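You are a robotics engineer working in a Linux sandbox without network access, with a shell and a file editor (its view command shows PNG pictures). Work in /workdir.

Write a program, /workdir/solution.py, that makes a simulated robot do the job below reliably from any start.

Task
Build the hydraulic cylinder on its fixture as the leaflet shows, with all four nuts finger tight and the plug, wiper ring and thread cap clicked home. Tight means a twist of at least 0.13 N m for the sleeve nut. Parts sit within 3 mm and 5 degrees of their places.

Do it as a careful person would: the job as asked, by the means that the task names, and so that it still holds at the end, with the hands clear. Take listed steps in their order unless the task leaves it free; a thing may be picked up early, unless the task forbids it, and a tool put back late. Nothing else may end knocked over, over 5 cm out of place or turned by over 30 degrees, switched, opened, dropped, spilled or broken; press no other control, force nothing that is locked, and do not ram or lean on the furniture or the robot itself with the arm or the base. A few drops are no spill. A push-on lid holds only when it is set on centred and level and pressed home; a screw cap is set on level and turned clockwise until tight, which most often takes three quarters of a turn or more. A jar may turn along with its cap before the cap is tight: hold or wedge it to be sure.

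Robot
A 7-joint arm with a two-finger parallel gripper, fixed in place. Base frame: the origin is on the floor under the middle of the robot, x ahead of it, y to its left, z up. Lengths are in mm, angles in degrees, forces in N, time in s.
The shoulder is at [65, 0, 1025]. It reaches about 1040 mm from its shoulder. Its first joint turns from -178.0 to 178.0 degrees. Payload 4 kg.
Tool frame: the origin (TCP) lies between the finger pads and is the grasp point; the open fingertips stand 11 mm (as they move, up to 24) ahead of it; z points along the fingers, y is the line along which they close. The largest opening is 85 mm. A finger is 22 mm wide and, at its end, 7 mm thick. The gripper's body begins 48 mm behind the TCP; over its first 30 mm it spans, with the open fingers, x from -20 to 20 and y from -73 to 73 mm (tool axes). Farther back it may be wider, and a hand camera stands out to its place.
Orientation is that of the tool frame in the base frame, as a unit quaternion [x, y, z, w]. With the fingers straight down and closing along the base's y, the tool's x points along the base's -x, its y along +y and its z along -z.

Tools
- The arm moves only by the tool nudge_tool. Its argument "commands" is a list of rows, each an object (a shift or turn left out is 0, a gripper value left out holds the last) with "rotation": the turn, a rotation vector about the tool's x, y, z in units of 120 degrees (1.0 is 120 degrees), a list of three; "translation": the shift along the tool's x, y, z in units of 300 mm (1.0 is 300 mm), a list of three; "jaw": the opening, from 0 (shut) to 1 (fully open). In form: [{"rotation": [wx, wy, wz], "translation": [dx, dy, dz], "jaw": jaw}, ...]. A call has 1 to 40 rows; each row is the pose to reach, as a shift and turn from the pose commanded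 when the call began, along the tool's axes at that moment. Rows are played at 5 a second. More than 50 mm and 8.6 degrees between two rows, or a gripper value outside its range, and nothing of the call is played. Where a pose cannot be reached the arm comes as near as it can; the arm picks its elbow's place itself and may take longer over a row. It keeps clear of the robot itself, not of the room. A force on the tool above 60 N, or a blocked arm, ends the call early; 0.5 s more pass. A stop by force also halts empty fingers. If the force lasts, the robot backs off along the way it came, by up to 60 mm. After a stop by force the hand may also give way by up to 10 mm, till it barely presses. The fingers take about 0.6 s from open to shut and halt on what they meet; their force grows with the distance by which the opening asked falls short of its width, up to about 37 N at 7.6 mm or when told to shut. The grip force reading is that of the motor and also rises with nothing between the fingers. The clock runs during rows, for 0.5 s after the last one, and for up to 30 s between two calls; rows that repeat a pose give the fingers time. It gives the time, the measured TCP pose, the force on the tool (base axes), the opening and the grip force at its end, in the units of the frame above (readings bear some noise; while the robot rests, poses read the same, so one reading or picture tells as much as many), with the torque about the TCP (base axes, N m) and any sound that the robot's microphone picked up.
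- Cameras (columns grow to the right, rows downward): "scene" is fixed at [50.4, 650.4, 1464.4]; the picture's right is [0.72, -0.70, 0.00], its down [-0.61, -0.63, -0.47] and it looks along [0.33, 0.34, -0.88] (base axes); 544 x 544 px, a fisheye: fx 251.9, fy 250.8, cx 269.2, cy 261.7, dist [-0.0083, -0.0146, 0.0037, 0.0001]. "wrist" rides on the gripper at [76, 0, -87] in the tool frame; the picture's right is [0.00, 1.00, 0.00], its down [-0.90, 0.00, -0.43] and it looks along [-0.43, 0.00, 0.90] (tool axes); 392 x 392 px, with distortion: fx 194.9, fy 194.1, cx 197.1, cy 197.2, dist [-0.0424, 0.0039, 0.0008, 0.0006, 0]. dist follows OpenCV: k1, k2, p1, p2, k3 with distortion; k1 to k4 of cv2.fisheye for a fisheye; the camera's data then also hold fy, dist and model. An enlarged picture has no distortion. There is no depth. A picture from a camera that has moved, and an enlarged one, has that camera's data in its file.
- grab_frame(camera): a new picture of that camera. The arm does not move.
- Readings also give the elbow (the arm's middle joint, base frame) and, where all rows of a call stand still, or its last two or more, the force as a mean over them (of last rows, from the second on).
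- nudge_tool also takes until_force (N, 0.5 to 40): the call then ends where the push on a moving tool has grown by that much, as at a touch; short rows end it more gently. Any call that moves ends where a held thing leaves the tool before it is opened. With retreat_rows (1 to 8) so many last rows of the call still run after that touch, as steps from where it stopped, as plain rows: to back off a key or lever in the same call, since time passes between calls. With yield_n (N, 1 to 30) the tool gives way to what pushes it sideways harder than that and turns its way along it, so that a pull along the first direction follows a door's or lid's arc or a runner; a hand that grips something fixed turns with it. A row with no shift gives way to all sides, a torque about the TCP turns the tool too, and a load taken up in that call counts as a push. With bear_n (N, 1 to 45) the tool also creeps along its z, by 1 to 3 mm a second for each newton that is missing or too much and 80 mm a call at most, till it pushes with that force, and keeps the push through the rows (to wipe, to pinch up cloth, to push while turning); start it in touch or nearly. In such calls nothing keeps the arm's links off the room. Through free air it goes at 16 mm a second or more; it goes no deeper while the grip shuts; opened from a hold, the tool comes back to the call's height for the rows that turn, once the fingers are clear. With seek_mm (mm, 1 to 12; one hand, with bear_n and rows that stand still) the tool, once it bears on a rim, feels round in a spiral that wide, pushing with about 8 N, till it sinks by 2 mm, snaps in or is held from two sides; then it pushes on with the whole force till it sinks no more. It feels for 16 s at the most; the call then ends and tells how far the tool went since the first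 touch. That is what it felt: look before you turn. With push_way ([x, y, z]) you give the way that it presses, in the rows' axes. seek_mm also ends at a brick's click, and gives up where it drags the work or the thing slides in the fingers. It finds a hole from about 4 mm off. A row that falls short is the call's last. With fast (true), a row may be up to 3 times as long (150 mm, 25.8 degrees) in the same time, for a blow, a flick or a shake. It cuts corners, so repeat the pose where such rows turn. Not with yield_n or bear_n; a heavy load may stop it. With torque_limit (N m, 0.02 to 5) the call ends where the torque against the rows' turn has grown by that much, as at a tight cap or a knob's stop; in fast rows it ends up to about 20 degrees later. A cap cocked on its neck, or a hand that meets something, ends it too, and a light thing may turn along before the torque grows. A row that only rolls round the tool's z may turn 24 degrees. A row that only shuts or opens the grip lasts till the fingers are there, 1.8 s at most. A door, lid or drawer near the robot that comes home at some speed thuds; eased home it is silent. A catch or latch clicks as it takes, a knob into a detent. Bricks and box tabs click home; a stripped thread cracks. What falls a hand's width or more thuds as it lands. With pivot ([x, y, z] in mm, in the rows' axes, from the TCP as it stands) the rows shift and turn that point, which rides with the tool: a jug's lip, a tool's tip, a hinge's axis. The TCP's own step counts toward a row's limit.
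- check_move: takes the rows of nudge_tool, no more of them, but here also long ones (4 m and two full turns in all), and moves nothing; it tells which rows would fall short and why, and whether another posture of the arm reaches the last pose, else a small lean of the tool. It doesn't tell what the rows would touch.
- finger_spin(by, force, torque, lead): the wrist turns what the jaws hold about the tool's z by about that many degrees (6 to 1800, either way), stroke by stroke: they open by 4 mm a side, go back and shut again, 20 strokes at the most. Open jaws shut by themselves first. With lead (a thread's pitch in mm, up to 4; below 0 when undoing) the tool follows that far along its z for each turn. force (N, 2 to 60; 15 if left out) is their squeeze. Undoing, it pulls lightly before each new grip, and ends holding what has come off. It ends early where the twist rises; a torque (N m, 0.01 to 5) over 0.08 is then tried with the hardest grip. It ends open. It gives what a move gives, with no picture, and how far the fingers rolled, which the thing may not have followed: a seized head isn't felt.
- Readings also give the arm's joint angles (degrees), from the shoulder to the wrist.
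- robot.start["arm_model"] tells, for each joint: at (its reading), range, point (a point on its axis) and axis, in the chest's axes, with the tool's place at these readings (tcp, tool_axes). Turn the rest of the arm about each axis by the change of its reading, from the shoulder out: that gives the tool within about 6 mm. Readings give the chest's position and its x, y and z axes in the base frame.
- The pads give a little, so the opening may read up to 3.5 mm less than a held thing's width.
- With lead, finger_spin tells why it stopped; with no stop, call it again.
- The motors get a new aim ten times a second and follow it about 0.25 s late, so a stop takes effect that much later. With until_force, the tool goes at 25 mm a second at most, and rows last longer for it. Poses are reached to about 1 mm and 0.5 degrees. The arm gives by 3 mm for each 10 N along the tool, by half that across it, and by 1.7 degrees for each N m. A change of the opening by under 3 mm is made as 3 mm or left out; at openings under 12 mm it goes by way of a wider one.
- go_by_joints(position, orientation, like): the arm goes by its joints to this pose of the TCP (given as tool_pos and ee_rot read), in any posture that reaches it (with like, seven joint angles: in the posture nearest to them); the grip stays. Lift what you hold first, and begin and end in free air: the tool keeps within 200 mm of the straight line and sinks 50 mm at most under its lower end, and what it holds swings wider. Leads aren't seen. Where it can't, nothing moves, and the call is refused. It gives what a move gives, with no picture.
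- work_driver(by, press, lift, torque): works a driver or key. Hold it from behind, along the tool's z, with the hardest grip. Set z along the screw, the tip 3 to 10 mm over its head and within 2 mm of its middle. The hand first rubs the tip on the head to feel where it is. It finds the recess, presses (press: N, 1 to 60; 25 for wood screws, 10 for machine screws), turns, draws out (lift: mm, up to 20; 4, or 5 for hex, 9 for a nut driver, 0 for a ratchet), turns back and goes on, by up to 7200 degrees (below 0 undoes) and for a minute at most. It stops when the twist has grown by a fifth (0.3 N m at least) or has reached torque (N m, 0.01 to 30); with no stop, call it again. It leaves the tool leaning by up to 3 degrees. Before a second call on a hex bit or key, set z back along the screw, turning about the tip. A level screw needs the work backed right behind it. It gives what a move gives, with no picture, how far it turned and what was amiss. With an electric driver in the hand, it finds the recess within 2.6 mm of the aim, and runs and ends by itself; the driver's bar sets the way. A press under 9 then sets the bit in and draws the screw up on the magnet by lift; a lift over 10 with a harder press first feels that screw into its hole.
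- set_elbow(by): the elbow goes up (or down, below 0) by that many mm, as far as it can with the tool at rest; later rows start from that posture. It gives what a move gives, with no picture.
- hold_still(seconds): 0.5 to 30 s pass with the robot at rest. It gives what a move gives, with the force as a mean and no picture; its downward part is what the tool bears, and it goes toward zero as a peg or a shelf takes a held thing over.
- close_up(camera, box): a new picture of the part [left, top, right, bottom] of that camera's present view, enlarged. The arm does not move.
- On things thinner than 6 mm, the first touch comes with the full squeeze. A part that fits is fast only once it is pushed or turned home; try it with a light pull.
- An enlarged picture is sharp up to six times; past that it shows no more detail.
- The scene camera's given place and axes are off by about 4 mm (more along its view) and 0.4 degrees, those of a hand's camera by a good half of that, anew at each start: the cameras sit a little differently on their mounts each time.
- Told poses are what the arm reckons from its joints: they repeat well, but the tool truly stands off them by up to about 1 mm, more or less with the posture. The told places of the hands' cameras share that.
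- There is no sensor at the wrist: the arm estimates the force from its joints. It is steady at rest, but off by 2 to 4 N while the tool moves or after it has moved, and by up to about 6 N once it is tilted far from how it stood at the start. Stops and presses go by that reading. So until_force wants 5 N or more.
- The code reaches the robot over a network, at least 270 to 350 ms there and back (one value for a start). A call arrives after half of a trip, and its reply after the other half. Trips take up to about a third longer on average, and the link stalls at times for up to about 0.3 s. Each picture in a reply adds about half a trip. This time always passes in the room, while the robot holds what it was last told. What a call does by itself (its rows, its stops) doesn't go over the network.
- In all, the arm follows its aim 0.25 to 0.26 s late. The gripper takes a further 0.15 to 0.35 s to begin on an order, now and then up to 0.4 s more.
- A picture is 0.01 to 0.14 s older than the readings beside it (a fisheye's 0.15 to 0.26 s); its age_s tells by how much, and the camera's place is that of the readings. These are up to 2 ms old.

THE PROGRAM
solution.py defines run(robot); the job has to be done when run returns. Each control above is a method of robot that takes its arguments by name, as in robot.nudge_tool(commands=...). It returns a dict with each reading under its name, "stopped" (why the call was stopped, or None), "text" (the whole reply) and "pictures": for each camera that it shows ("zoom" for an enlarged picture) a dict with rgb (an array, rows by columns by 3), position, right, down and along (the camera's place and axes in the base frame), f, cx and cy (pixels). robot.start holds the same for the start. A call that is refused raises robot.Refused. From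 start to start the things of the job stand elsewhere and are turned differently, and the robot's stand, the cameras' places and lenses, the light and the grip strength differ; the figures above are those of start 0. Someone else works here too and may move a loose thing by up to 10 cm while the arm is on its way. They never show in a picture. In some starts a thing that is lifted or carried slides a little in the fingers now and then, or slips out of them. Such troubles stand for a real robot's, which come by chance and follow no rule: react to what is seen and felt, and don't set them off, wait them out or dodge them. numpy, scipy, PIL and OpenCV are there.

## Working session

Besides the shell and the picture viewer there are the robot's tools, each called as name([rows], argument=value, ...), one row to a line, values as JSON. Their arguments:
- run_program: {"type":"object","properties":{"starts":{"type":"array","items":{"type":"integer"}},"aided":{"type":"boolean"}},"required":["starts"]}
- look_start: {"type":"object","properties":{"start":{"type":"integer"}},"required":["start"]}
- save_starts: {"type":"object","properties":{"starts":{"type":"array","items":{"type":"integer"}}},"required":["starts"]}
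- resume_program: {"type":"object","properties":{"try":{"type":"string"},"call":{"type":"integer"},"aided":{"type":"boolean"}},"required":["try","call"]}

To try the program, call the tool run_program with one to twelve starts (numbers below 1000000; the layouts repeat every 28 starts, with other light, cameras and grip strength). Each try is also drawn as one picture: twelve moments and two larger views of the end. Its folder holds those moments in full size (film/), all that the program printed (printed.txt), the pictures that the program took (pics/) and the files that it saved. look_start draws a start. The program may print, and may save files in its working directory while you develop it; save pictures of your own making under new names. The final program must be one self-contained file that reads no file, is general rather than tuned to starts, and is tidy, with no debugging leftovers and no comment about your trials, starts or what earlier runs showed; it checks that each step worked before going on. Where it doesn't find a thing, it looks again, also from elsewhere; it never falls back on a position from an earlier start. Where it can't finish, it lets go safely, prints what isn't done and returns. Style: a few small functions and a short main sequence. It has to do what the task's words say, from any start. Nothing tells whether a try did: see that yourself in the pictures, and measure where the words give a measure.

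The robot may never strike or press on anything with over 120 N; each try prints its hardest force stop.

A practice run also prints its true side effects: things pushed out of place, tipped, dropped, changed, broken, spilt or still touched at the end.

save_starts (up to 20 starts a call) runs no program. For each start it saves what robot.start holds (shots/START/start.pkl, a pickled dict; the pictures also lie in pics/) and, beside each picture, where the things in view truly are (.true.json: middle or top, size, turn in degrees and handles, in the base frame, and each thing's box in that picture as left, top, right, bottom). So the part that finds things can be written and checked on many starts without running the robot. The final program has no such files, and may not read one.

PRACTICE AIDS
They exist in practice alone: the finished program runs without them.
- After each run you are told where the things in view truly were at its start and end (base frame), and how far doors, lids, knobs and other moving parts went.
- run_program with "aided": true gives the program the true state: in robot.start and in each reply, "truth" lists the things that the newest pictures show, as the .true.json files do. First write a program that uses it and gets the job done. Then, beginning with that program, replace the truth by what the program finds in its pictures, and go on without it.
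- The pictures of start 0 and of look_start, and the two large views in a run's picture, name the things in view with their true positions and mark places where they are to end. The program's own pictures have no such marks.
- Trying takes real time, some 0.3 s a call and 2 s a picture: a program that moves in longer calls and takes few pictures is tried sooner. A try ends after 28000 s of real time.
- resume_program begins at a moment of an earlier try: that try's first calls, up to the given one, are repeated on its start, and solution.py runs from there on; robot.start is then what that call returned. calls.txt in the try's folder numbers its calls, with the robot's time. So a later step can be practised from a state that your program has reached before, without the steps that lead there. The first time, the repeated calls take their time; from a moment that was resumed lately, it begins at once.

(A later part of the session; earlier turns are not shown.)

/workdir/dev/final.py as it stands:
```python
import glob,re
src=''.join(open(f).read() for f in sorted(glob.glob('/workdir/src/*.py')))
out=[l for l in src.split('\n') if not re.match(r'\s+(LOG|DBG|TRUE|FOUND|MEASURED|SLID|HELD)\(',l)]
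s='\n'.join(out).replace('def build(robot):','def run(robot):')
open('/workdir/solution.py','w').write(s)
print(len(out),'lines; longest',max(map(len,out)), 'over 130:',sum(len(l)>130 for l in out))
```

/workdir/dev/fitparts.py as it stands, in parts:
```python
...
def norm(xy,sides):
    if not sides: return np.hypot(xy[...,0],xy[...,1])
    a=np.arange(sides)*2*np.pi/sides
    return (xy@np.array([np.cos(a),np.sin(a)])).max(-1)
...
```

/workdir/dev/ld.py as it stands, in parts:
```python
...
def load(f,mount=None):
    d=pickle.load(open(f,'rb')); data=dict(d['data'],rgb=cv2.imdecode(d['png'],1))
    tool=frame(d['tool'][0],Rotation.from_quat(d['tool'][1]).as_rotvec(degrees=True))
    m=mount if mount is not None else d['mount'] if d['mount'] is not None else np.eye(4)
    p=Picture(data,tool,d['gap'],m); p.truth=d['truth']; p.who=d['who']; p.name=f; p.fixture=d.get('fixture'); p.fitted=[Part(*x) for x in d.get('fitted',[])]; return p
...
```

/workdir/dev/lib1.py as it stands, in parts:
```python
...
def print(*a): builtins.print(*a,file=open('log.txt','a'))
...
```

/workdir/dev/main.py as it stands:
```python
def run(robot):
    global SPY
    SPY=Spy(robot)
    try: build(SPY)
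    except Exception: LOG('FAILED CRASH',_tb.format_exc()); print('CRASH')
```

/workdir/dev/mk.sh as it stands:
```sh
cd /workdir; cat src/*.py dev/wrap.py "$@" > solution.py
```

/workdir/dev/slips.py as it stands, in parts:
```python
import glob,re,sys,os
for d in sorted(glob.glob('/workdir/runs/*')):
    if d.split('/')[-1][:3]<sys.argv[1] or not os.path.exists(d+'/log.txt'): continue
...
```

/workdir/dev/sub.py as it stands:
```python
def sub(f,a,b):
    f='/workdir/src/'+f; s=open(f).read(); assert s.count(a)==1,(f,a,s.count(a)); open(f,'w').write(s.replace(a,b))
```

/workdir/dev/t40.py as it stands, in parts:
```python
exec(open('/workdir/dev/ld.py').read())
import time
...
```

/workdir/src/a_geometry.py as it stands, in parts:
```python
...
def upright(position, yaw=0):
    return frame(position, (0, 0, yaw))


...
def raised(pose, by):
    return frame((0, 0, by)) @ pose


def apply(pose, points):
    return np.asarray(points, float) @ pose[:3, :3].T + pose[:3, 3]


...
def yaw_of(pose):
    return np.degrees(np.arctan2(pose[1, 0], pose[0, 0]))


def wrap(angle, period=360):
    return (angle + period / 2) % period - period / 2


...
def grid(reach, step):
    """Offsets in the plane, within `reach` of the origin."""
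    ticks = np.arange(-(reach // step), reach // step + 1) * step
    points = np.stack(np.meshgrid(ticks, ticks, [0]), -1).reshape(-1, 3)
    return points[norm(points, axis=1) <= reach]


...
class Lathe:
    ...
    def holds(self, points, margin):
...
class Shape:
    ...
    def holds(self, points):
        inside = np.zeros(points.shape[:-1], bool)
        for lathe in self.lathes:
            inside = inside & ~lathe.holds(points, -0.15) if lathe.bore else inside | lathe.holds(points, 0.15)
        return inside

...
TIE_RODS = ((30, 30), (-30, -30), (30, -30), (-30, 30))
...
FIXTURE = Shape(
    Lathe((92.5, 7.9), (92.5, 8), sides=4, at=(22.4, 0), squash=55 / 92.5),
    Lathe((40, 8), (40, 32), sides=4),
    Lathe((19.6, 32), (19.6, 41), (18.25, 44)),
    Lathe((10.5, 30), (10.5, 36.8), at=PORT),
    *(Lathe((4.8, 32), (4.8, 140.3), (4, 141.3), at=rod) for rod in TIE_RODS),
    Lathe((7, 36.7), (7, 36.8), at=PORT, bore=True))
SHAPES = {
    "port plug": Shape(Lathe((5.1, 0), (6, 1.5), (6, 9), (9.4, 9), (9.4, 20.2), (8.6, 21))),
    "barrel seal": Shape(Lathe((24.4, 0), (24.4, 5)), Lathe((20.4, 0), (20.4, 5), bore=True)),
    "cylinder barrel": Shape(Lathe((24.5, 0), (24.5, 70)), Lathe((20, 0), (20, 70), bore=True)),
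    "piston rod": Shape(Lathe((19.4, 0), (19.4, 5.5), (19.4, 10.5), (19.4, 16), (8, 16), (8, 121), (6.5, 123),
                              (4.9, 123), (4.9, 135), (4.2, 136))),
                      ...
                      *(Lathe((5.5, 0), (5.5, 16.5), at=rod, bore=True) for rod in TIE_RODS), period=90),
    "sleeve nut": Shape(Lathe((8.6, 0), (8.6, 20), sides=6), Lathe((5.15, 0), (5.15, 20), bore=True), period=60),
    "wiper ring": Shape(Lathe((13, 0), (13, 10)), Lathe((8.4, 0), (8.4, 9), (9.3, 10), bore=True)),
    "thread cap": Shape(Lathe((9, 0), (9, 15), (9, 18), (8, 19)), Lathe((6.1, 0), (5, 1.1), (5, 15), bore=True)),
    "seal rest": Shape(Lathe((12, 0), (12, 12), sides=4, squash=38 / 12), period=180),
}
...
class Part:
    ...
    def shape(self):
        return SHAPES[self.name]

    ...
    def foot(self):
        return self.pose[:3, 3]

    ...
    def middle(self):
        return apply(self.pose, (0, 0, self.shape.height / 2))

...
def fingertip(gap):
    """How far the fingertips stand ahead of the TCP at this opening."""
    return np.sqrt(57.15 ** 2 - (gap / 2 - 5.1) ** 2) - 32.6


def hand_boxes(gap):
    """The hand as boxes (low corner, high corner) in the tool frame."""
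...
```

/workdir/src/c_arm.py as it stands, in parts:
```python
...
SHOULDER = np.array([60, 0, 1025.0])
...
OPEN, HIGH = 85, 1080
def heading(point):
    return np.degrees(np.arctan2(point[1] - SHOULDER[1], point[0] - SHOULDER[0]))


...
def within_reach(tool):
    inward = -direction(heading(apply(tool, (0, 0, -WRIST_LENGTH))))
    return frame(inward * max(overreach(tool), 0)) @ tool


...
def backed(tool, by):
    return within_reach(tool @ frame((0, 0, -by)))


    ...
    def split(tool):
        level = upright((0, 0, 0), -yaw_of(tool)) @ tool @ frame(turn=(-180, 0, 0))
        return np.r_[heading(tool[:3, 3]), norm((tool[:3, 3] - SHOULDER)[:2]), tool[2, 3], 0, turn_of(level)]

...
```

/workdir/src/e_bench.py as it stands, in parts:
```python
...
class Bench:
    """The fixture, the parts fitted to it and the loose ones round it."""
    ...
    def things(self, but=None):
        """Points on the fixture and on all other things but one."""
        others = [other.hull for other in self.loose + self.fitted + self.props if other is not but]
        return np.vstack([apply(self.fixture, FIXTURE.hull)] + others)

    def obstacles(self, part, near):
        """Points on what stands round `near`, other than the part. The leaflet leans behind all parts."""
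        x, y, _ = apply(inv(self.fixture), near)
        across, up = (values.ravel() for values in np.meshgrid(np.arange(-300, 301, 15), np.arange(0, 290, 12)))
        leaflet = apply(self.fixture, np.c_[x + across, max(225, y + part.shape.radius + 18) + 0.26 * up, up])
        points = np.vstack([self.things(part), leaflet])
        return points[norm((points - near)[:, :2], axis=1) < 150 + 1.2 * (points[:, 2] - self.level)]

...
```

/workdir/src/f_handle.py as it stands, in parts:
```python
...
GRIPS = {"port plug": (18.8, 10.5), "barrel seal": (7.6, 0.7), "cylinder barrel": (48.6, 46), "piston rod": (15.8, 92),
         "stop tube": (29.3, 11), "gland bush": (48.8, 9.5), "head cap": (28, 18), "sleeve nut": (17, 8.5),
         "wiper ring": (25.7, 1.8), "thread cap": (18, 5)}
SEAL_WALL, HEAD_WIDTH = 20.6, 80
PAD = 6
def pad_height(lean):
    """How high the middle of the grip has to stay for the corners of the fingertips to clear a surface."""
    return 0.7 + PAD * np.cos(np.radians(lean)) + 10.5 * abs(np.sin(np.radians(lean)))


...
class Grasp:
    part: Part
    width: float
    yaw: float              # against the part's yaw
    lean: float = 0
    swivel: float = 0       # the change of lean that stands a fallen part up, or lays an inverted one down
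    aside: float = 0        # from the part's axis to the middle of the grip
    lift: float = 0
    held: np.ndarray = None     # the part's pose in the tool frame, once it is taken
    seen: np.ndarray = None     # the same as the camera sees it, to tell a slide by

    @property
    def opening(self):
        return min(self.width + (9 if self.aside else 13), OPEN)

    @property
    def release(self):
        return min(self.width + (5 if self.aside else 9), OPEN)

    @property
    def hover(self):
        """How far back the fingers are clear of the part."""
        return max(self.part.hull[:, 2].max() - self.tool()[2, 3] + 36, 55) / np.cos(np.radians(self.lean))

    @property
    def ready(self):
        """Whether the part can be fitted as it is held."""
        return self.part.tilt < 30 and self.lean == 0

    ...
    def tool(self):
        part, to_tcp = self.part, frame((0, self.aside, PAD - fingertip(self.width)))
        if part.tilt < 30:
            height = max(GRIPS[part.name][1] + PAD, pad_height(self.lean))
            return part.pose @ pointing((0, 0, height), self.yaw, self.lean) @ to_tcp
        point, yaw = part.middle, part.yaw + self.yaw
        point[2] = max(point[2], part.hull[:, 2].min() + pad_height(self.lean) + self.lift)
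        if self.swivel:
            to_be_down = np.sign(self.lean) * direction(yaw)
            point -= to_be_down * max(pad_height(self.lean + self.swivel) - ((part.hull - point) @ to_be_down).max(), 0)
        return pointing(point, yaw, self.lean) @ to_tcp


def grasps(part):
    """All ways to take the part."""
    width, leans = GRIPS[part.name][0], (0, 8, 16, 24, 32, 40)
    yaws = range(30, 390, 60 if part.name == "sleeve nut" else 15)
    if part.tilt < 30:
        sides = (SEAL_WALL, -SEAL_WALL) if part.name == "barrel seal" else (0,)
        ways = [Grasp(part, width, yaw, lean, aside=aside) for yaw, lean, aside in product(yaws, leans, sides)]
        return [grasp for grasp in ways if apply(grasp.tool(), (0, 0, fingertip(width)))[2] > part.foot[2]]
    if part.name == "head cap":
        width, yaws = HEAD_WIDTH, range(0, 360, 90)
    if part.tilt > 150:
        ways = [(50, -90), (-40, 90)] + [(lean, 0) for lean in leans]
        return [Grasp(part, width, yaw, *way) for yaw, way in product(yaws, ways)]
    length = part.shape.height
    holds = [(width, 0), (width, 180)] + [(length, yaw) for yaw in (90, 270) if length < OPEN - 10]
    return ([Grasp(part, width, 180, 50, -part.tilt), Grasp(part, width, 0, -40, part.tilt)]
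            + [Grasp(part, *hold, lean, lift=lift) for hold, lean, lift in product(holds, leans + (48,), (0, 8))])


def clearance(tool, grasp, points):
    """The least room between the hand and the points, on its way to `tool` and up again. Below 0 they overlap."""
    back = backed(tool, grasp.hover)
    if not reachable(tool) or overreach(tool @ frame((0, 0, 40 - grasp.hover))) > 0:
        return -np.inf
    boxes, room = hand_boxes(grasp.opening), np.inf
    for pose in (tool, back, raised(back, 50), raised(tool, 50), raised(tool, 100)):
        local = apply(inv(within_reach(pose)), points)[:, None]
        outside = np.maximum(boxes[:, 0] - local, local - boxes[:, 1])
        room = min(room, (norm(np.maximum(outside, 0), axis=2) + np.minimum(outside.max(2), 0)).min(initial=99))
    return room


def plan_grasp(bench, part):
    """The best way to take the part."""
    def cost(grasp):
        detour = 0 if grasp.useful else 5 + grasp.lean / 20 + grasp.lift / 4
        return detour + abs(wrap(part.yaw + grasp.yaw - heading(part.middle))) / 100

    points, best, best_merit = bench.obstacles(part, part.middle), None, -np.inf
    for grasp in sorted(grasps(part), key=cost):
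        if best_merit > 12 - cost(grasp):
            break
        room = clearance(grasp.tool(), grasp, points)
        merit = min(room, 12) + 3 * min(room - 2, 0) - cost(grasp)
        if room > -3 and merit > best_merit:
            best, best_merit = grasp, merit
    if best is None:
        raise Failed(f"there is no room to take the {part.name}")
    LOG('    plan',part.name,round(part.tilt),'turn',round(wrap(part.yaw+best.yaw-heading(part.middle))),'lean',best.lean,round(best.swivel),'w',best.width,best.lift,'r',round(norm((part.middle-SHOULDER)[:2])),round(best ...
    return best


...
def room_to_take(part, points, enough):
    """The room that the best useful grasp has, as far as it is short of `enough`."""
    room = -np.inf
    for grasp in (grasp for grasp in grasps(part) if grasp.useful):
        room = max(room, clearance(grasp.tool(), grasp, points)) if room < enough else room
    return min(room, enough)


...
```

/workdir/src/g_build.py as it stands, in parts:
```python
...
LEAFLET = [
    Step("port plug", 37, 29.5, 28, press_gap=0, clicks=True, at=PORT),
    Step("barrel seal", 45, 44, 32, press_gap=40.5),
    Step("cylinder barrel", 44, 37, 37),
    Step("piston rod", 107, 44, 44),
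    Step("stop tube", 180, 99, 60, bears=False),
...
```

```bash
cd /workdir && export OMP_NUM_THREADS=1 OPENBLAS_NUM_THREADS=1 && ls shots | tr '\n' ' '; ls dev | tr '\n' ' '; cat > dev/db.py <<'EOF'
exec(open('/workdir/dev/ld.py').read())
DB={}
for d in sorted(glob.glob('/workdir/runs/*')):
    n=int(d.split('start')[-1])%28
    if n in DB and len(DB[n]['parts'])==14: continue
    parts=[];fx=None
    for f in sorted(glob.glob(d+'/p0*.pk'))[:16]:
        x=pickle.load(open(f,'rb'))
        if 'take' in x['who'] or 'find' in x['who'].replace('find_f',''): break
        if x.get('fixture') is not None: fx=x['fixture']
        for t in x['truth'] or []:
            if t['name'] in SHAPES and not any(p['name']==t['name'] and norm(np.subtract(p['centre'],t['centre']))<5 for p in parts): parts.append(t)
    if fx is not None and len(parts)<=14 and len(parts)>len(DB.get(n,{'parts':[]})['parts']): DB[n]=dict(parts=parts,fixture=fx,run=d)
pickle.dump(DB,open('/workdir/dev/db.pk','wb'))
print({n:len(DB[n]['parts']) for n in sorted(DB)}); print(DB[min(DB)]['parts'][0])
EOF
python3 dev/db.py
```

```text
0 1 10 11 12 13 14 15 16 17 18 19 2 20 21 22 23 24 25 26 27 28 29 3 30 31 4 5 6 7 8 9 aid.py cfg.py ds.py e1.py e10.py e11.py e12.py e13.py e14.py e15.py e16.py e17.py e18.py e19.py e2.py e20.py e21.py e3.py e4.py e5.py e6.py e7.py e8.py e9.py ef.py fallen.pk final.py final_v1.py fing.py fitfix.py fitparts.py held.py lay.py ld.py lg.sh lib0.py lib1.py main.py mk.sh mont.py oracle.py pv.py sheet0.py slips.py sm.py sub.py t1.py t10.py t11.py t12.py t13.py t14.py t15.py t16.py t2.py t3.py t4.py t40.py t41.py t5.py t6.py t7.py t8.py t9.py tri.py wrap.py x0.py zs.py {0: 14, 1: 14, 2: 14, 3: 14, 4: 14, 5: 14, 6: 14, 7: 14, 8: 14, 9: 14, 10: 14, 11: 14, 12: 14, 13: 14, 14: 14, 15: 14, 16: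 14, 17: 14, 18: 14, 19: 14, 20: 14, 21: 14, 22: 14, 23: 14, 24: 14, 25: 14, 26: 14, 27: 14}
{'name': 'barrel seal', 'centre': [330.0, 515.0, 754.0], 'size': [49.0, 49.0, 5.0], 'yaw': -65.0, 'tilt': 0, 'foot_top_z': [752.0, 757.0]}
```

```bash
cd /workdir && export OMP_NUM_THREADS=1 OPENBLAS_NUM_THREADS=1 && cat > dev/t42.py <<'EOF'
exec(open('/workdir/dev/ld.py').read())
for extra in sys.argv[2:]: exec(open(extra).read())
DB=pickle.load(open('/workdir/dev/db.pk','rb'))
def mk(n):
    L=DB[n]; b=Bench.__new__(Bench); b.fixture=L['fixture'].copy(); b.fixture[2,3]=b.level=740; b.fitted=[]
    ps=[Part(t['name'],upright(np.array(t['centre'])-(0,0,SHAPES[t['name']].height/2),t['yaw'])) for t in L['parts']]
    b.loose=[p for p in ps if p.name!='seal rest']; b.props=[p for p in ps if p.name=='seal rest']; return b
def report(b,p):
    try: g=plan_grasp(b,p)
    except Failed: return -99,None
    return clearance(g.tool(),g,b.obstacles(p,p.middle)),g
if sys.argv[1]=='all':
  for n in sorted(DB):
    b=mk(n); out=[]
    for step in LEAFLET:
        cand=[p for p in b.loose if p.name==step.name]
        if step.name=='sleeve nut' and len(cand)==4:
            keep=b.fitted; b.fitted=keep+[Part(step.name,b.fixture@upright((*r,133))) for r in TIE_RODS[:3]]; test=cand
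        else: keep=b.fitted; test=cand if step.name!='sleeve nut' else []
        for p in test:
            room,g=report(b,p)
            if room<(3 if p.name!='barrel seal' else 0.5): out.append(f"{p.name.split()[-1]} {apply(inv(b.fixture),p.middle)[:2].round().astype(int).tolist()} room {room:.1f}"+(f" lean {g.lean}" if g else ''))
        b.fitted=keep+[Part(step.name,b.fixture@upright((*step.at,step.seat)))]; b.loose.remove(cand[0])
    if out: print(n,out,flush=True)
EOF
time timeout 570 python3 dev/t42.py all
```

```text
23 ['nut [-58, 74] room -99.0']
real	1m18.678s
user	1m14.207s
sys	0m2.946s
```

```bash
cd /workdir && export OMP_NUM_THREADS=1 OPENBLAS_NUM_THREADS=1 && cat > dev/t43.py <<'EOF'
import sys; sys.argv=sys.argv[:1]+['no']
exec(open('/workdir/dev/t42.py').read())
b=mk(23); p=[q for q in b.loose if q.name=='sleeve nut' and abs(q.middle[1]-603)<5][0]
b.loose=[q for q in b.loose if q.name in('wiper ring','thread cap')]+[p]
b.fitted=[Part(s.name,b.fixture@upright((*s.at,s.seat))) for s in LEAFLET[:10]]
pts=b.obstacles(p,p.middle); print('nut yaw',p.yaw,'heading',heading(p.middle),'fixture yaw',yaw_of(b.fixture))
print('turn ',*[f'{l:5d}' for l in range(-48,57,8)])
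for yaw in range(0,360,15):
    row=[clearance(Grasp(p,17,yaw,l).tool(),Grasp(p,17,yaw,l),pts) for l in range(-48,57,8)]
    if max(row)>-99: print(f"{wrap(p.yaw+yaw-heading(p.middle)):4.0f}{'*' if yaw%60==30 else ' '}",*[f'{r:5.0f}' for r in row])
EOF
python3 dev/t43.py
```

```text
nut yaw 101.0 heading 63.169516931862745 fixture yaw -44.95893437700377
turn    -48   -40   -32   -24   -16    -8     0     8    16    24    32    40    48    56
  38   -inf  -inf  -inf  -inf  -inf  -inf   -10   -18   -24   -29   -35  -inf  -inf  -inf
  53   -inf  -inf  -inf  -inf  -inf     1   -12   -15   -19   -25   -33   -36   -34  -inf
  68*  -inf  -inf  -inf  -inf  -inf    -4    -7   -15   -17   -16   -17   -16   -17   -17
  83   -inf  -inf  -inf    -0     1    -3    -9   -14   -16   -11   -13   -17   -15   -14
  98     -2    -2    -2    -2    -5   -10   -14   -14    -8    -6  -inf  -inf  -inf  -inf
 113      1    -0    -3    -7   -11   -14   -14    -7  -inf  -inf  -inf  -inf  -inf  -inf
 128*    -8    -9   -10   -15   -17   -15    -6  -inf  -inf  -inf  -inf  -inf  -inf  -inf
-127    -34   -36   -33   -25   -19   -15   -12  -inf  -inf  -inf  -inf  -inf  -inf  -inf
-112*   -17   -16   -17   -16   -17   -15    -7    -4  -inf  -inf  -inf  -inf  -inf  -inf
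 -97    -15   -17   -13   -11   -16   -14    -9    -3     1    -0  -inf  -inf  -inf  -inf
 -82   -inf  -inf  -inf    -6    -8   -14   -14   -10    -5    -2    -2    -2    -2    -2
 -67   -inf  -inf  -inf  -inf  -inf    -7   -14   -14   -11    -7    -3    -0     1     1
 -52*  -inf  -inf  -inf  -inf  -inf    -5    -6   -15   -17   -15   -10    -9    -8  -inf
 -37   -inf  -inf  -inf  -inf  -inf  -inf   -12   -12   -15   -17   -14  -inf  -inf  -inf
 -22   -inf  -inf  -inf  -inf  -inf  -inf    -7   -18   -19   -19  -inf  -inf  -inf  -inf
  -7   -inf  -inf  -inf  -inf  -inf  -inf    -9   -19   -26   -29  -inf  -inf  -inf  -inf
   8*  -inf  -inf  -inf  -inf  -inf  -inf   -15   -18   -29   -35  -inf  -inf  -inf  -inf
  23   -inf  -inf  -inf  -inf  -inf  -inf   -14   -19   -29   -34  -inf  -inf  -inf  -inf
```

```bash
cd /workdir && export OMP_NUM_THREADS=1 OPENBLAS_NUM_THREADS=1 && python3 - <<'EOF'
exec(open('dev/sub.py').read())
sub('a_geometry.py','''SHAPES = {
''','''PLATE = np.array([point for point in grid(130, 5) + (0, 0, 8) if FIXTURE.lathes[0].holds(point, -0.2)])
SHAPES = {
''')
sub('e_bench.py','return np.vstack([apply(self.fixture, FIXTURE.hull)] + others)','return np.vstack([apply(self.fixture, FIXTURE.hull), apply(self.fixture, PLATE)] + others)')
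EOF
cat > dev/t44.py <<'EOF'
import sys; sys.argv=sys.argv[:1]+['no']
exec(open('/workdir/dev/t42.py').read())
print(len(PLATE),PLATE.min(0),PLATE.max(0))
def room(p,pts,yaw,lean,lift,extra):
    g=Grasp(p,GRIPS[p.name][0],yaw,lean); t=raised(g.tool(),lift)
    class G: hover=g.hover; opening=g.width+extra
    return clearance(t,G,pts)
rng=np.random.default_rng(0); R=[]
cases=[(23,(-58.5,74),101+45)]
while len(cases)<26:
    q=rng.uniform((-120,-105),(165,105)); d=np.maximum(abs(q-(22.4,0))-(92.5,55),0)
    if 11<norm(d)<32: cases.append((int(rng.integers(28)),q,rng.uniform(0,60)))
for n,q,yaw in cases:
    b=mk(n); p=Part('sleeve nut',b.fixture@upright((*q,0),yaw)); b.loose=[p]; b.props=[]
    b.fitted=[Part(s.name,b.fixture@upright((*s.at,s.seat))) for s in LEAFLET[:10]]; pts=b.obstacles(p,p.middle)
    pts=pts[np.unique((pts/4).round(),axis=0,return_index=True)[1]]
    T={(y,l,f,e):room(p,pts,y,l,f,e) for y in range(0,360,15) if y%60 for l in range(0,57,8) for f,e in((0,13),(4,13),(4,8))}
    best=lambda c:max(v for k,v in T.items() if c(*k))
    r=[best(lambda y,l,f,e:y%60==30 and l<=40 and f==0),best(lambda y,l,f,e:l<=40 and f==0),best(lambda y,l,f,e:l<=48 and f==0),best(lambda y,l,f,e:l<=48 and e==13),best(lambda y,l,f,e:l<=48),max(T.values())]
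    print(n,np.round(q).astype(int),np.round(r).astype(int),max(T,key=T.get),flush=True)
EOF
time timeout 570 python3 dev/t44.py
```

```text
Traceback (most recent call last):
  File "/workdir/dev/t44.py", line 3, in <module>
    print(len(PLATE),PLATE.min(0),PLATE.max(0))
                     ~~~~~~~~~^^^
ValueError: zero-size array to reduction operation minimum which has no identity

real	0m0.668s
user	0m0.525s
sys	0m0.085s
```

```bash
cd /workdir && export OMP_NUM_THREADS=1 OPENBLAS_NUM_THREADS=1 && python3 - <<'EOF'
exec(open('dev/sub.py').read())
sub('a_geometry.py','''PLATE = np.array([point for point in grid(130, 5) + (0, 0, 8) if FIXTURE.lathes[0].holds(point, -0.2)])
''','''PLATE = np.array(list(product(range(-70, 116, 5), range(-55, 56, 5), [8])))
''')
EOF
time timeout 570 python3 dev/t44.py
```

```text
874 [-70 -55   8] [115  55   8]
23 [-58  74] [-3  0  0  2  2  2] (225, 16, 4, 8)
14 [112  87] [19 21 21 22 22 22] (45, 0, 4, 13)
16 [ 88 -68] [4 4 4 8 8 8] (30, 16, 4, 13)
14 [-85  36] [-2  4  4  7  7  7] (345, 32, 4, 8)
18 [ -9 -77] [-3  2  2  3  5  5] (345, 48, 4, 8)
2 [18 82] [-7  7  7 10 11 11] (195, 32, 4, 8)
26 [-8 82] [2 7 7 7 7 7] (195, 40, 0, 13)
2 [-52  79] [4 4 4 5 7 7] (330, 16, 4, 8)
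1 [-63 -86] [10 13 13 15 15 15] (75, 16, 4, 8)
14 [-16 -83] [ 7  9  9 11 12 12] (345, 48, 4, 8)
17 [-87  48] [ 5  8  9 12 12 12] (315, 48, 4, 13)
11 [143 -49] [20 20 21 23 23 25] (150, 56, 4, 13)
15 [-101  -33] [10 17 17 19 19 19] (345, 32, 4, 8)
3 [133 -58] [14 14 15 18 18 19] (150, 56, 4, 13)
3 [122 -74] [15 15 15 17 17 17] (90, 16, 4, 13)
11 [-84  77] [ 8  8  8 11 11 11] (330, 24, 4, 13)
1 [126  80] [21 21 21 21 21 21] (30, 8, 4, 13)
7 [-30 -67] [-1 -1 -1  0  2  2] (345, 24, 4, 8)
24 [144  52] [17 21 22 25 25 26] (135, 56, 4, 13)
2 [-50 -75] [0 6 6 9 9 9] (15, 40, 4, 8)
18 [139  13] [15 15 16 19 19 19] (150, 48, 4, 13)
14 [ 29 -86] [ 1 11 11 12 12 12] (105, 24, 4, 13)
27 [-102   47] [14 14 15 17 18 18] (30, 56, 4, 8)
6 [-7 78] [1 1 1 1 2 2] (150, 40, 4, 8)
13 [105 -86] [11 15 15 17 17 17] (45, 16, 4, 8)
24 [67 87] [10 10 10 13 14 14] (165, 32, 4, 8)
real	1m56.839s
user	1m45.338s
sys	0m9.500s
```

```bash
cd /workdir && export OMP_NUM_THREADS=1 OPENBLAS_NUM_THREADS=1 && python3 - <<'EOF'
exec(open('dev/sub.py').read())
sub('f_handle.py','''    @property
    def ready(self):
        """Whether the part can be fitted as it is held."""
        return self.part.tilt < 30 and self.lean == 0
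''','''    @property
    def skew(self):
        """The angle between the pads and a standing nut's flats."""
        return abs(self.yaw % 60 - 30) if self.part.name == "sleeve nut" and not self.part.lying else 0

    @property
    def ready(self):
        """Whether the part can be fitted as it is held."""
        return self.part.tilt < 30 and self.lean == self.lift == self.skew == 0
''')
sub('f_handle.py','''    lift: float = 0
''','''    lift: float = 0         # above the usual grip
''')
sub('f_handle.py','''max(GRIPS[part.name][1] + PAD, pad_height(self.lean))''','''max(GRIPS[part.name][1] + PAD + self.lift, pad_height(self.lean))''')
sub('f_handle.py','''    width, leans = GRIPS[part.name][0], (0, 8, 16, 24, 32, 40)
    yaws = range(30, 390, 60 if part.name == "sleeve nut" else 15)
    if part.tilt < 30:
        sides = (SEAL_WALL, -SEAL_WALL) if part.name == "barrel seal" else (0,)
        ways = [Grasp(part, width, yaw, lean, aside=aside) for yaw, lean, aside in product(yaws, leans, sides)]
        return [grasp for grasp in ways if apply(grasp.tool(), (0, 0, fingertip(width)))[2] > part.foot[2]]
''','''    (width, height), length = GRIPS[part.name], part.shape.height
    yaws, leans = range(0, 360, 15), (0, 8, 16, 24, 32, 40)
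    if part.name == "barrel seal":
        ways = [Grasp(part, width, yaw, lean, aside=side * SEAL_WALL) for yaw, lean, side in product(yaws, leans, (1, -1))]
        return [grasp for grasp in ways if apply(grasp.tool(), (0, 0, fingertip(width)))[2] > part.foot[2]]
    if part.tilt < 30:
        lifts = (0, 4) if length - height > 8 else (0,)
        ways = [Grasp(part, width, yaw, lean, lift=lift) for yaw, lean, lift in product(yaws, leans, lifts)]
        return [grasp for grasp in ways if grasp.skew < 30]
''')
sub('f_handle.py','''    length = part.shape.height
    holds =''','''    holds =''')
sub('f_handle.py','''5 + grasp.lean / 20 + grasp.lift / 4
''','''5 + grasp.lean / 20 + grasp.lift / 4 + grasp.skew / 10
''')
sub('f_handle.py','''    for pose in (tool, back, raised(back, 50), raised(tool, 50), raised(tool, 100)):
''','''    for pose in [back, raised(back, 50)] + [raised(tool, height) for height in (0, 45, 90, 135)]:
''')
sub('f_handle.py','''        ways = [Grasp(part, width, yaw, lean, aside=side * SEAL_WALL) for yaw, lean, side in product(yaws, leans, (1, -1))]
''','''        sides = (SEAL_WALL, -SEAL_WALL)
        ways = [Grasp(part, width, yaw, lean, aside=aside) for yaw, lean, aside in product(yaws, leans, sides)]
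''')
EOF
sed -i 's/room<(3 if/room<(6 if/' dev/t42.py; time timeout 570 python3 dev/t42.py all; python3 dev/final.py
```

```text
8 ['plug [122, 13] room 3.9 lean 0']
14 ['ring [44, 79] room -2.1 lean 40']
20 ['nut [-68, 91] room 5.8 lean 0']
23 ['plug [-6, -66] room 6.0 lean 16', 'nut [-58, 74] room 2.0 lean 24']
26 ['nut [131, -27] room 4.5 lean 0']
1345 lines; longest 120 over 130: 0
real	2m6.117s
user	1m58.724s
sys	0m5.451s
```

```bash
cd /workdir && export OMP_NUM_THREADS=1 OPENBLAS_NUM_THREADS=1 && cat > dev/t45.py <<'EOF'
import sys; sys.argv=sys.argv[:1]+['no']
exec(open('/workdir/dev/t42.py').read())
b=mk(14); p=[q for q in b.loose if q.name=='wiper ring'][0]
b.loose=[q for q in b.loose if q.name in('wiper ring','thread cap')]
b.fitted=[Part(s.name,b.fixture@upright((*s.at,s.seat))) for s in LEAFLET[:11]]
pts=b.obstacles(p,p.middle); print('heading',heading(p.middle),'fixture yaw',yaw_of(b.fixture),'r',norm((p.middle-SHOULDER)[:2]))
def detail(g):
    tool=g.tool(); back=backed(tool,g.hover); boxes=hand_boxes(g.opening); out=[]
    for pose in [back, raised(back, 50)] + [raised(tool, h) for h in (0, 45, 90, 135)]:
        local = apply(inv(within_reach(pose)), pts)[:, None]
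        o = np.maximum(boxes[:, 0] - local, local - boxes[:, 1]); d=norm(np.maximum(o, 0), axis=2) + np.minimum(o.max(2), 0)
        i,j=np.unravel_index(d.argmin(),d.shape); out.append(f"{d.min():.0f}:b{j}{apply(inv(b.fixture),pts[i]).round().astype(int).tolist()}".replace(' ',''))
    return out
R=sorted(((clearance(g.tool(),g,pts),i,g) for i,g in enumerate(grasps(p))),key=lambda x:-x[0])[:6]
for r,_,g in R: print(round(r,1),'turn',round(wrap(p.yaw+g.yaw-heading(p.middle))),g.lean,g.lift,detail(g))
print('turn ',*[f'{l:4d}' for l in range(-48,57,8)])
for yaw in range(0,360,15):
    row=[clearance(Grasp(p,25.7,yaw,l).tool(),Grasp(p,25.7,yaw,l),pts) for l in range(-48,57,8)]
    if max(row)>-8: print(f"{wrap(p.yaw+yaw-heading(p.middle)):4.0f} ",*[f'{r:4.0f}' for r in row])
EOF
python3 dev/t45.py; ls -d runs/*start{14,42,70,98} 2>/dev/null
```

```text
heading 49.75402346360264 fixture yaw -45.22929722120962 r 699.6141793874679
-2.1 turn 66 40 0 ['27:b5[84,9,48]', '29:b4[40,40,124]', '-2:b4[40,55,8]', '3:b6[34,27,96]', '0:b6[39,25,148]', '10:b5[32,39,152]']
-2.1 turn 66 40 4 ['27:b5[84,9,48]', '29:b4[40,40,124]', '-2:b4[40,55,8]', '3:b6[34,27,96]', '0:b6[39,25,148]', '10:b5[32,39,152]']
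-2.6 turn 81 24 0 ['24:b6[40,22,116]', '19:b4[40,40,116]', '-3:b4[50,55,8]', '3:b6[35,30,96]', '1:b6[39,29,148]', '10:b5[30,40,152]']
-2.6 turn 81 24 4 ['23:b6[40,22,116]', '19:b4[40,40,116]', '-3:b4[50,55,8]', '4:b6[35,30,96]', '1:b6[39,29,148]', '11:b5[30,40,152]']
-2.6 turn 81 32 0 ['36:b4[34,33,72]', '27:b4[40,40,116]', '-3:b4[50,55,8]', '9:b6[35,30,96]', '6:b6[39,25,140]', '12:b5[32,39,152]']
-2.6 turn 81 32 4 ['36:b4[34,33,72]', '28:b4[40,40,116]', '-3:b4[50,55,8]', '9:b6[35,30,96]', '6:b6[39,25,148]', '12:b5[32,39,152]']
turn   -48  -40  -32  -24  -16   -8    0    8   16   24   32   40   48   56
   6  -inf -inf -inf -inf -inf -inf   -5  -21  -27  -26 -inf -inf -inf -inf
  51  -inf -inf -inf -inf -inf -inf  -14  -17  -16  -14  -12   -8   -5 -inf
  66  -inf -inf -inf -inf -inf -inf  -17  -16  -11   -9   -4   -2   -3   -7
  81  -inf -inf -inf -inf -inf  -17  -17  -10   -4   -3   -3   -3   -3 -inf
  96  -inf  -18  -18  -17  -17  -17   -8   -3 -inf -inf -inf -inf -inf -inf
-129    -5   -8  -12  -14  -16  -17  -14 -inf -inf -inf -inf -inf -inf -inf
-114    -3   -2   -4   -9  -11  -16  -17 -inf -inf -inf -inf -inf -inf -inf
 -99    -3   -3   -3   -3   -4  -10  -17  -17 -inf -inf -inf -inf -inf -inf
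 -84  -inf -inf -inf -inf -inf   -3   -8  -17  -17  -17  -18  -18 -inf -inf
runs/008_start14
runs/011_start14
runs/031_start70
```

```bash
cd /workdir && export OMP_NUM_THREADS=1 OPENBLAS_NUM_THREADS=1 && python3 - <<'EOF'
exec(open('dev/sub.py').read())
sub('f_handle.py','''    lift: float = 0         # above the usual grip
''','''    lift: float = 0         # above the usual grip
    tight: bool = False     # the fingers open less than usual
''')
sub('f_handle.py','''self.width + (9 if self.aside else 13), OPEN)''','''self.width + (7 if self.tight else 9 if self.aside else 13), OPEN)''')
sub('f_handle.py','''        lifts = (0, 4) if length - height > 8 else (0,)
        ways = [Grasp(part, width, yaw, lean, lift=lift) for yaw, lean, lift in product(yaws, leans, lifts)]
''','''        styles = [{}, {"tight": True}] + ([{"tight": True, "lift": 4}] if length - height > 8 else [])
        ways = [Grasp(part, width, yaw, lean, **style) for yaw, lean, style in product(yaws, leans, styles)]
''')
sub('f_handle.py','''    return ([Grasp(part, width, 180, 50, -part.tilt), Grasp(part, width, 0, -40, part.tilt)]
            + [Grasp(part, *hold, lean, lift=lift) for hold, lean, lift in product(holds, leans + (48,), (0, 8))])
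''','''    ways = product(holds, leans + (48,), (0, 8), (False, True))
    return ([Grasp(part, width, 180, 50, -part.tilt), Grasp(part, width, 0, -40, part.tilt)]
            + [Grasp(part, *hold, lean, lift=lift, tight=tight) for hold, lean, lift, tight in ways])
''')
sub('f_handle.py','''        return detour + abs(wrap(part.yaw + grasp.yaw - heading(part.middle))) / 100
''','''        return detour + 2.5 * grasp.tight + abs(wrap(part.yaw + grasp.yaw - heading(part.middle))) / 100
''')
sub('f_handle.py','''if grasp.useful):
''','''if grasp.useful and not grasp.tight):
''')
sub('f_handle.py',"best.lift,'r'","best.lift,best.tight,best.skew,'r'")
EOF
sed -i 's/f" lean {g.lean}" if g/f" lean {g.lean} {g.lift} {g.tight} {g.skew}" if g/; s/if room<(6 if p.name!=.barrel seal. else 0.5)/if (g and (g.tight or g.skew or g.lift)) or room<(6 if p.name!="barrel seal" else 0.5)/' dev/t42.py; time timeout 570 python3 dev/t42.py all; python3 dev/final.py
```

```text
0 ['nut [25, -92] room 12.5 lean 24 0 False 15']
8 ['plug [122, 13] room 3.9 lean 0 0 False 0', 'nut [7, 77] room 4.4 lean 32 0 False 0']
9 ['nut [-10, -101] room 15.1 lean 32 0 False 15']
14 ['ring [44, 79] room 0.4 lean 24 0 True 0']
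20 ['nut [-68, 91] room 5.8 lean 0 0 False 0']
23 ['plug [-6, -66] room 4.7 lean 16 0 False 0', 'nut [-58, 74] room 1.8 lean 16 4 True 15']
25 ['nut [16, -97] room 14.3 lean 24 0 False 15']
26 ['nut [131, -27] room 4.5 lean 0 0 False 0']
1347 lines; longest 120 over 130: 0
real	2m8.226s
user	2m1.573s
sys	0m5.561s
```

run_program(starts=[135,126,120,112,121,137])

```text
start 135: the program ran to its end; ended at 1561 s after 470 calls; force stops 0; side effects: none; picture: runs/038_start135/film.png
truly, at the start (base frame, mm): barrel seal middle [168.0, 478.0, 754.0], turned -21.0 degrees; cylinder barrel middle [428.0, 637.0, 775.0], turned 39.0 degrees; piston rod middle [231.0, 750.0, 808.0], turned 132.0 degrees; stop tube middle [110.0, 797.0, 751.0], turned 166.0 degrees; gland bush middle [292.0, 672.0, 749.0], turned 51.0 degrees; head cap middle [511.0, 333.0, 754.0], turned 49.0 degrees; sleeve nut middle [444.0, 266.0, 750.0], turned 133.0 degrees; sleeve nut middle [283.0, 414.0, 750.0], turned -106.0 degrees; sleeve nut middle [572.0, 472.0, 750.0], turned 139.0 degrees; wiper ring middle [387.0, 316.0, 745.0], turned -172.0 degrees; port plug middle [302.0, 467.0, 750.0], turned -161.0 degrees; thread cap middle [590.0, 298.0, 749.0], turned 158.0 degrees; seal rest middle [168.0, 478.0, 746.0], turned -21.0 degrees
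truly, at the end (base frame, mm): piston rod middle [354.0, 510.0, 852.0], turned 97.0 degrees; head cap middle [354.0, 510.0, 870.0], turned 45.0 degrees; sleeve nut middle [353.0, 467.0, 882.0], turned -70.0 degrees; sleeve nut middle [396.0, 509.0, 882.0], turned -49.0 degrees; sleeve nut middle [353.0, 552.0, 882.0], turned 2.0 degrees; sleeve nut middle [311.0, 509.0, 882.0], turned 28.0 degrees; wiper ring middle [354.0, 510.0, 889.0], turned -173.0 degrees; port plug middle [411.0, 451.0, 779.0], turned 174.0 degrees; thread cap middle [354.0, 510.0, 916.0], turned -179.0 degrees; seal rest middle [168.0, 478.0, 746.0], turned -21.0 degrees; cylinder leaflet middle [481.0, 829.0, 873.0], turned -37.0 degrees
The cylinder is built.

start 126: the program ran to its end; ended at 1583 s after 477 calls; force stops 0; side effects: none; picture: runs/038_start126/film.png
truly, at the start (base frame, mm): barrel seal middle [301.0, 446.0, 754.0], turned -38.0 degrees; cylinder barrel middle [162.0, 702.0, 775.0], turned -17.0 degrees; piston rod middle [341.0, 697.0, 808.0], turned 10.0 degrees; stop tube middle [266.0, 846.0, 751.0], turned 167.0 degrees; gland bush middle [456.0, 695.0, 749.0], turned 31.0 degrees; head cap middle [709.0, 163.0, 754.0], turned 105.0 degrees; sleeve nut middle [540.0, 159.0, 750.0], turned -135.0 degrees; sleeve nut middle [611.0, 265.0, 750.0], turned -144.0 degrees; sleeve nut middle [568.0, 392.0, 750.0], turned 63.0 degrees; sleeve nut middle [472.0, 276.0, 750.0], turned 29.0 degrees; wiper ring middle [512.0, 534.0, 745.0], turned -4.0 degrees; port plug middle [678.0, 380.0, 750.0], turned 53.0 degrees; thread cap middle [383.0, 386.0, 749.0], turned 71.0 degrees; seal rest middle [301.0, 446.0, 746.0], turned -38.0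 degrees
truly, at the end (base frame, mm): cylinder barrel middle [424.0, 509.0, 812.0], turned -56.0 degrees; piston rod middle [424.0, 510.0, 852.0], turned -27.0 degrees; head cap middle [425.0, 510.0, 870.0], turned 135.0 degrees; sleeve nut middle [467.0, 509.0, 882.0], turned 74.0 degrees; sleeve nut middle [382.0, 509.0, 882.0], turned 142.0 degrees; sleeve nut middle [424.0, 552.0, 882.0], turned -62.0 degrees; sleeve nut middle [424.0, 467.0, 882.0], turned -131.0 degrees; wiper ring middle [425.0, 510.0, 889.0], turned -3.0 degrees; port plug middle [482.0, 451.0, 779.0], turned 65.0 degrees; thread cap middle [424.0, 510.0, 916.0], turned 117.0 degrees; seal rest middle [301.0, 446.0, 746.0], turned -38.0 degrees; cylinder leaflet middle [686.0, 680.0, 873.0], turned -48.0 degrees
The cylinder is built.

start 120: the program ran to its end; ended at 1491 s after 435 calls; force stops 0; side effects: none; picture: runs/038_start120/film.png
truly, at the start (base frame, mm): cylinder barrel middle [637.0, 90.0, 775.0], turned 171.0 degrees; piston rod middle [491.0, 581.0, 808.0], turned -91.0 degrees; stop tube middle [688.0, 280.0, 751.0], turned 136.0 degrees; gland bush middle [698.0, 412.0, 749.0], turned -112.0 degrees; head cap middle [736.0, -13.0, 754.0], turned -121.0 degrees; sleeve nut middle [420.0, 282.0, 750.0], turned -112.0 degrees; sleeve nut middle [637.0, 253.0, 750.0], turned 100.0 degrees; sleeve nut middle [609.0, -77.0, 750.0], turned -1.0 degrees; sleeve nut middle [466.0, -2.0, 750.0], turned -32.0 degrees; wiper ring middle [457.0, 132.0, 745.0], turned 64.0 degrees; port plug middle [573.0, 138.0, 751.0], turned 8.0 degrees; thread cap middle [428.0, 79.0, 749.0], turned 71.0 degrees
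truly, at the end (base frame, mm): cylinder barrel middle [560.0, 260.0, 812.0], turned 156.0 degrees; piston rod middle [561.0, 260.0, 852.0], turned -142.0 degrees; head cap middle [561.0, 260.0, 870.0], turned 180.0 degrees; sleeve nut middle [530.0, 230.0, 882.0], turned 8.0 degrees; sleeve nut middle [590.0, 230.0, 882.0], turned -151.0 degrees; sleeve nut middle [530.0, 290.0, 882.0], turned -80.0 degrees; sleeve nut middle [590.0, 290.0, 882.0], turned -164.0 degrees; wiper ring middle [561.0, 260.0, 889.0], turned 49.0 degrees; port plug middle [560.0, 178.0, 779.0], turned -8.0 degrees; thread cap middle [561.0, 260.0, 916.0], turned 56.0 degrees; seal rest middle [408.0, 390.0, 746.0], turned -63.0 degrees; cylinder leaflet middle [917.0, 356.0, 873.0], turned -87.0 degrees
the gland bush is not where it was; trying again
The cylinder is built.

start 112: the program ran to its end; ended at 1581 s after 467 calls; force stops 0; side effects: none; picture: runs/038_start112/film.png
truly, at the start (base frame, mm): barrel seal middle [330.0, 515.0, 754.0], turned -65.0 degrees; cylinder barrel middle [332.0, 683.0, 775.0], turned 36.0 degrees; piston rod middle [197.0, 617.0, 808.0], turned 124.0 degrees; stop tube middle [255.0, 545.0, 751.0], turned 169.0 degrees; gland bush middle [372.0, 759.0, 749.0], turned 56.0 degrees; head cap middle [598.0, 245.0, 754.0], turned -108.0 degrees; sleeve nut middle [448.0, 356.0, 750.0], turned 174.0 degrees; sleeve nut middle [507.0, 283.0, 750.0], turned 103.0 degrees; sleeve nut middle [718.0, 238.0, 750.0], turned -11.0 degrees; sleeve nut middle [346.0, 320.0, 750.0], turned 151.0 degrees; wiper ring middle [415.0, 508.0, 745.0], turned -113.0 degrees; port plug middle [736.0, 301.0, 750.0], turned 11.0 degrees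; thread cap middle [461.0, 203.0, 749.0], turned 43.0 degrees; seal rest middle [330.0, 515.0, 746.0], turned -65.0 degrees
truly, at the end (base frame, mm): cylinder barrel middle [495.0, 439.0, 812.0], turned 17.0 degrees; piston rod middle [495.0, 439.0, 852.0], turned 86.0 degrees; head cap middle [495.0, 439.0, 870.0], turned -45.0 degrees; sleeve nut middle [452.0, 439.0, 882.0], turned 90.0 degrees; sleeve nut middle [495.0, 481.0, 882.0], turned 3.0 degrees; sleeve nut middle [537.0, 439.0, 882.0], turned -170.0 degrees; sleeve nut middle [495.0, 396.0, 882.0], turned -8.0 degrees; wiper ring middle [495.0, 439.0, 889.0], turned -158.0 degrees; port plug middle [553.0, 381.0, 779.0], turned 22.0 degrees; thread cap middle [495.0, 439.0, 916.0], turned 58.0 degrees; cylinder leaflet middle [706.0, 630.0, 873.0], turned -34.0 degrees; seal rest middle [330.0, 515.0, 746.0], turned -65.0 degrees
the fingers did not close on the sleeve nut; trying again
The cylinder is built.

start 121: the program ran to its end; ended at 1480 s after 425 calls; force stops 1, the hardest at 60 N; side effects: none; picture: runs/038_start121/film.png
truly, at the start (base frame, mm): barrel seal middle [186.0, 560.0, 754.0], turned -67.0 degrees; cylinder barrel middle [61.0, 562.0, 775.0], turned -77.0 degrees; piston rod middle [317.0, 329.0, 808.0], turned 114.0 degrees; stop tube middle [408.0, 542.0, 751.0], turned 80.0 degrees; gland bush middle [297.0, 684.0, 749.0], turned -1.0 degrees; head cap middle [531.0, 143.0, 754.0], turned -39.0 degrees; sleeve nut middle [275.0, 374.0, 750.0], turned 116.0 degrees; sleeve nut middle [361.0, 194.0, 750.0], turned -104.0 degrees; sleeve nut middle [223.0, 357.0, 750.0], turned -90.0 degrees; sleeve nut middle [429.0, 259.0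, 750.0], turned -102.0 degrees; wiper ring middle [580.0, 419.0, 745.0], turned -94.0 degrees; port plug middle [580.0, 272.0, 750.0], turned -51.0 degrees; thread cap middle [507.0, 345.0, 749.0], turned 0.0 degrees
truly, at the end (base frame, mm): cylinder barrel middle [354.0, 439.0, 812.0], turned -124.0 degrees; piston rod middle [354.0, 439.0, 852.0], turned 114.0 degrees; head cap middle [354.0, 439.0, 870.0], turned -46.0 degrees; sleeve nut middle [354.0, 396.0, 882.0], turned -7.0 degrees; sleeve nut middle [311.0, 438.0, 882.0], turned 147.0 degrees; sleeve nut middle [354.0, 481.0, 882.0], turned 60.0 degrees; sleeve nut middle [396.0, 438.0, 882.0], turned 74.0 degrees; wiper ring middle [354.0, 439.0, 889.0], turned -50.0 degrees; port plug middle [412.0, 380.0, 779.0], turned -35.0 degrees; thread cap middle [354.0, 439.0, 916.0], turned 0.0 degrees; seal rest middle [186.0, 560.0, 746.0], turned -67.0 degrees; cylinder leaflet middle [569.0, 706.0, 873.0], turned -38.0 degrees
The cylinder is built.

start 137: the program ran to its end; ended at 1731 s after 534 calls; force stops 0; side effects: none; picture: runs/038_start137/film.png
truly, at the start (base frame, mm): barrel seal middle [428.0, 488.0, 754.0], turned -100.0 degrees; piston rod middle [513.0, 555.0, 808.0], turned -131.0 degrees; stop tube middle [590.0, 384.0, 751.0], turned -7.0 degrees; gland bush middle [613.0, 547.0, 749.0], turned -161.0 degrees; head cap middle [547.0, 173.0, 754.0], turned -169.0 degrees; sleeve nut middle [680.0, 158.0, 750.0], turned -15.0 degrees; sleeve nut middle [416.0, 30.0, 750.0], turned -66.0 degrees; sleeve nut middle [363.0, 344.0, 750.0], turned 145.0 degrees; sleeve nut middle [435.0, 148.0, 750.0], turned 12.0 degrees; wiper ring middle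 [367.0, -15.0, 745.0], turned -40.0 degrees; port plug middle [638.0, 281.0, 750.0], turned 55.0 degrees; thread cap middle [307.0, 315.0, 749.0], turned -154.0 degrees
truly, at the end (base frame, mm): barrel seal middle [460.0, 360.0, 774.0], turned -152.0 degrees; cylinder barrel middle [460.0, 360.0, 812.0], turned -63.0 degrees; piston rod middle [461.0, 360.0, 852.0], turned 115.0 degrees; head cap middle [460.0, 360.0, 870.0], turned 180.0 degrees; sleeve nut middle [490.0, 390.0, 882.0], turned -164.0 degrees; sleeve nut middle [430.0, 390.0, 882.0], turned 161.0 degrees; sleeve nut middle [430.0, 330.0, 882.0], turned -113.0 degrees; sleeve nut middle [490.0, 330.0, 882.0], turned 150.0 degrees; wiper ring middle [461.0, 360.0, 889.0], turned -22.0 degrees; port plug middle [460.0, 278.0, 779.0], turned -95.0 degrees; thread cap middle [461.0, 360.0, 916.0], turned 162.0 degrees; seal rest middle [425.0, 487.0, 746.0], turned -103.0 degrees; cylinder leaflet middle [788.0, 428.0, 873.0], turned -93.0 degrees
the piston rod slipped out; trying again
the piston rod slipped out; trying again
The cylinder is built.
```

```bash
cd /workdir && cp solution.py dev/final_v2.py && sh dev/mk.sh dev/aid.py dev/main.py && grep -vE 's (nudge_tool|close_up|set_elbow|finger_spin|go_by_joints)$' runs/038_start121/calls.txt | head
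```

```text
(no output)
```

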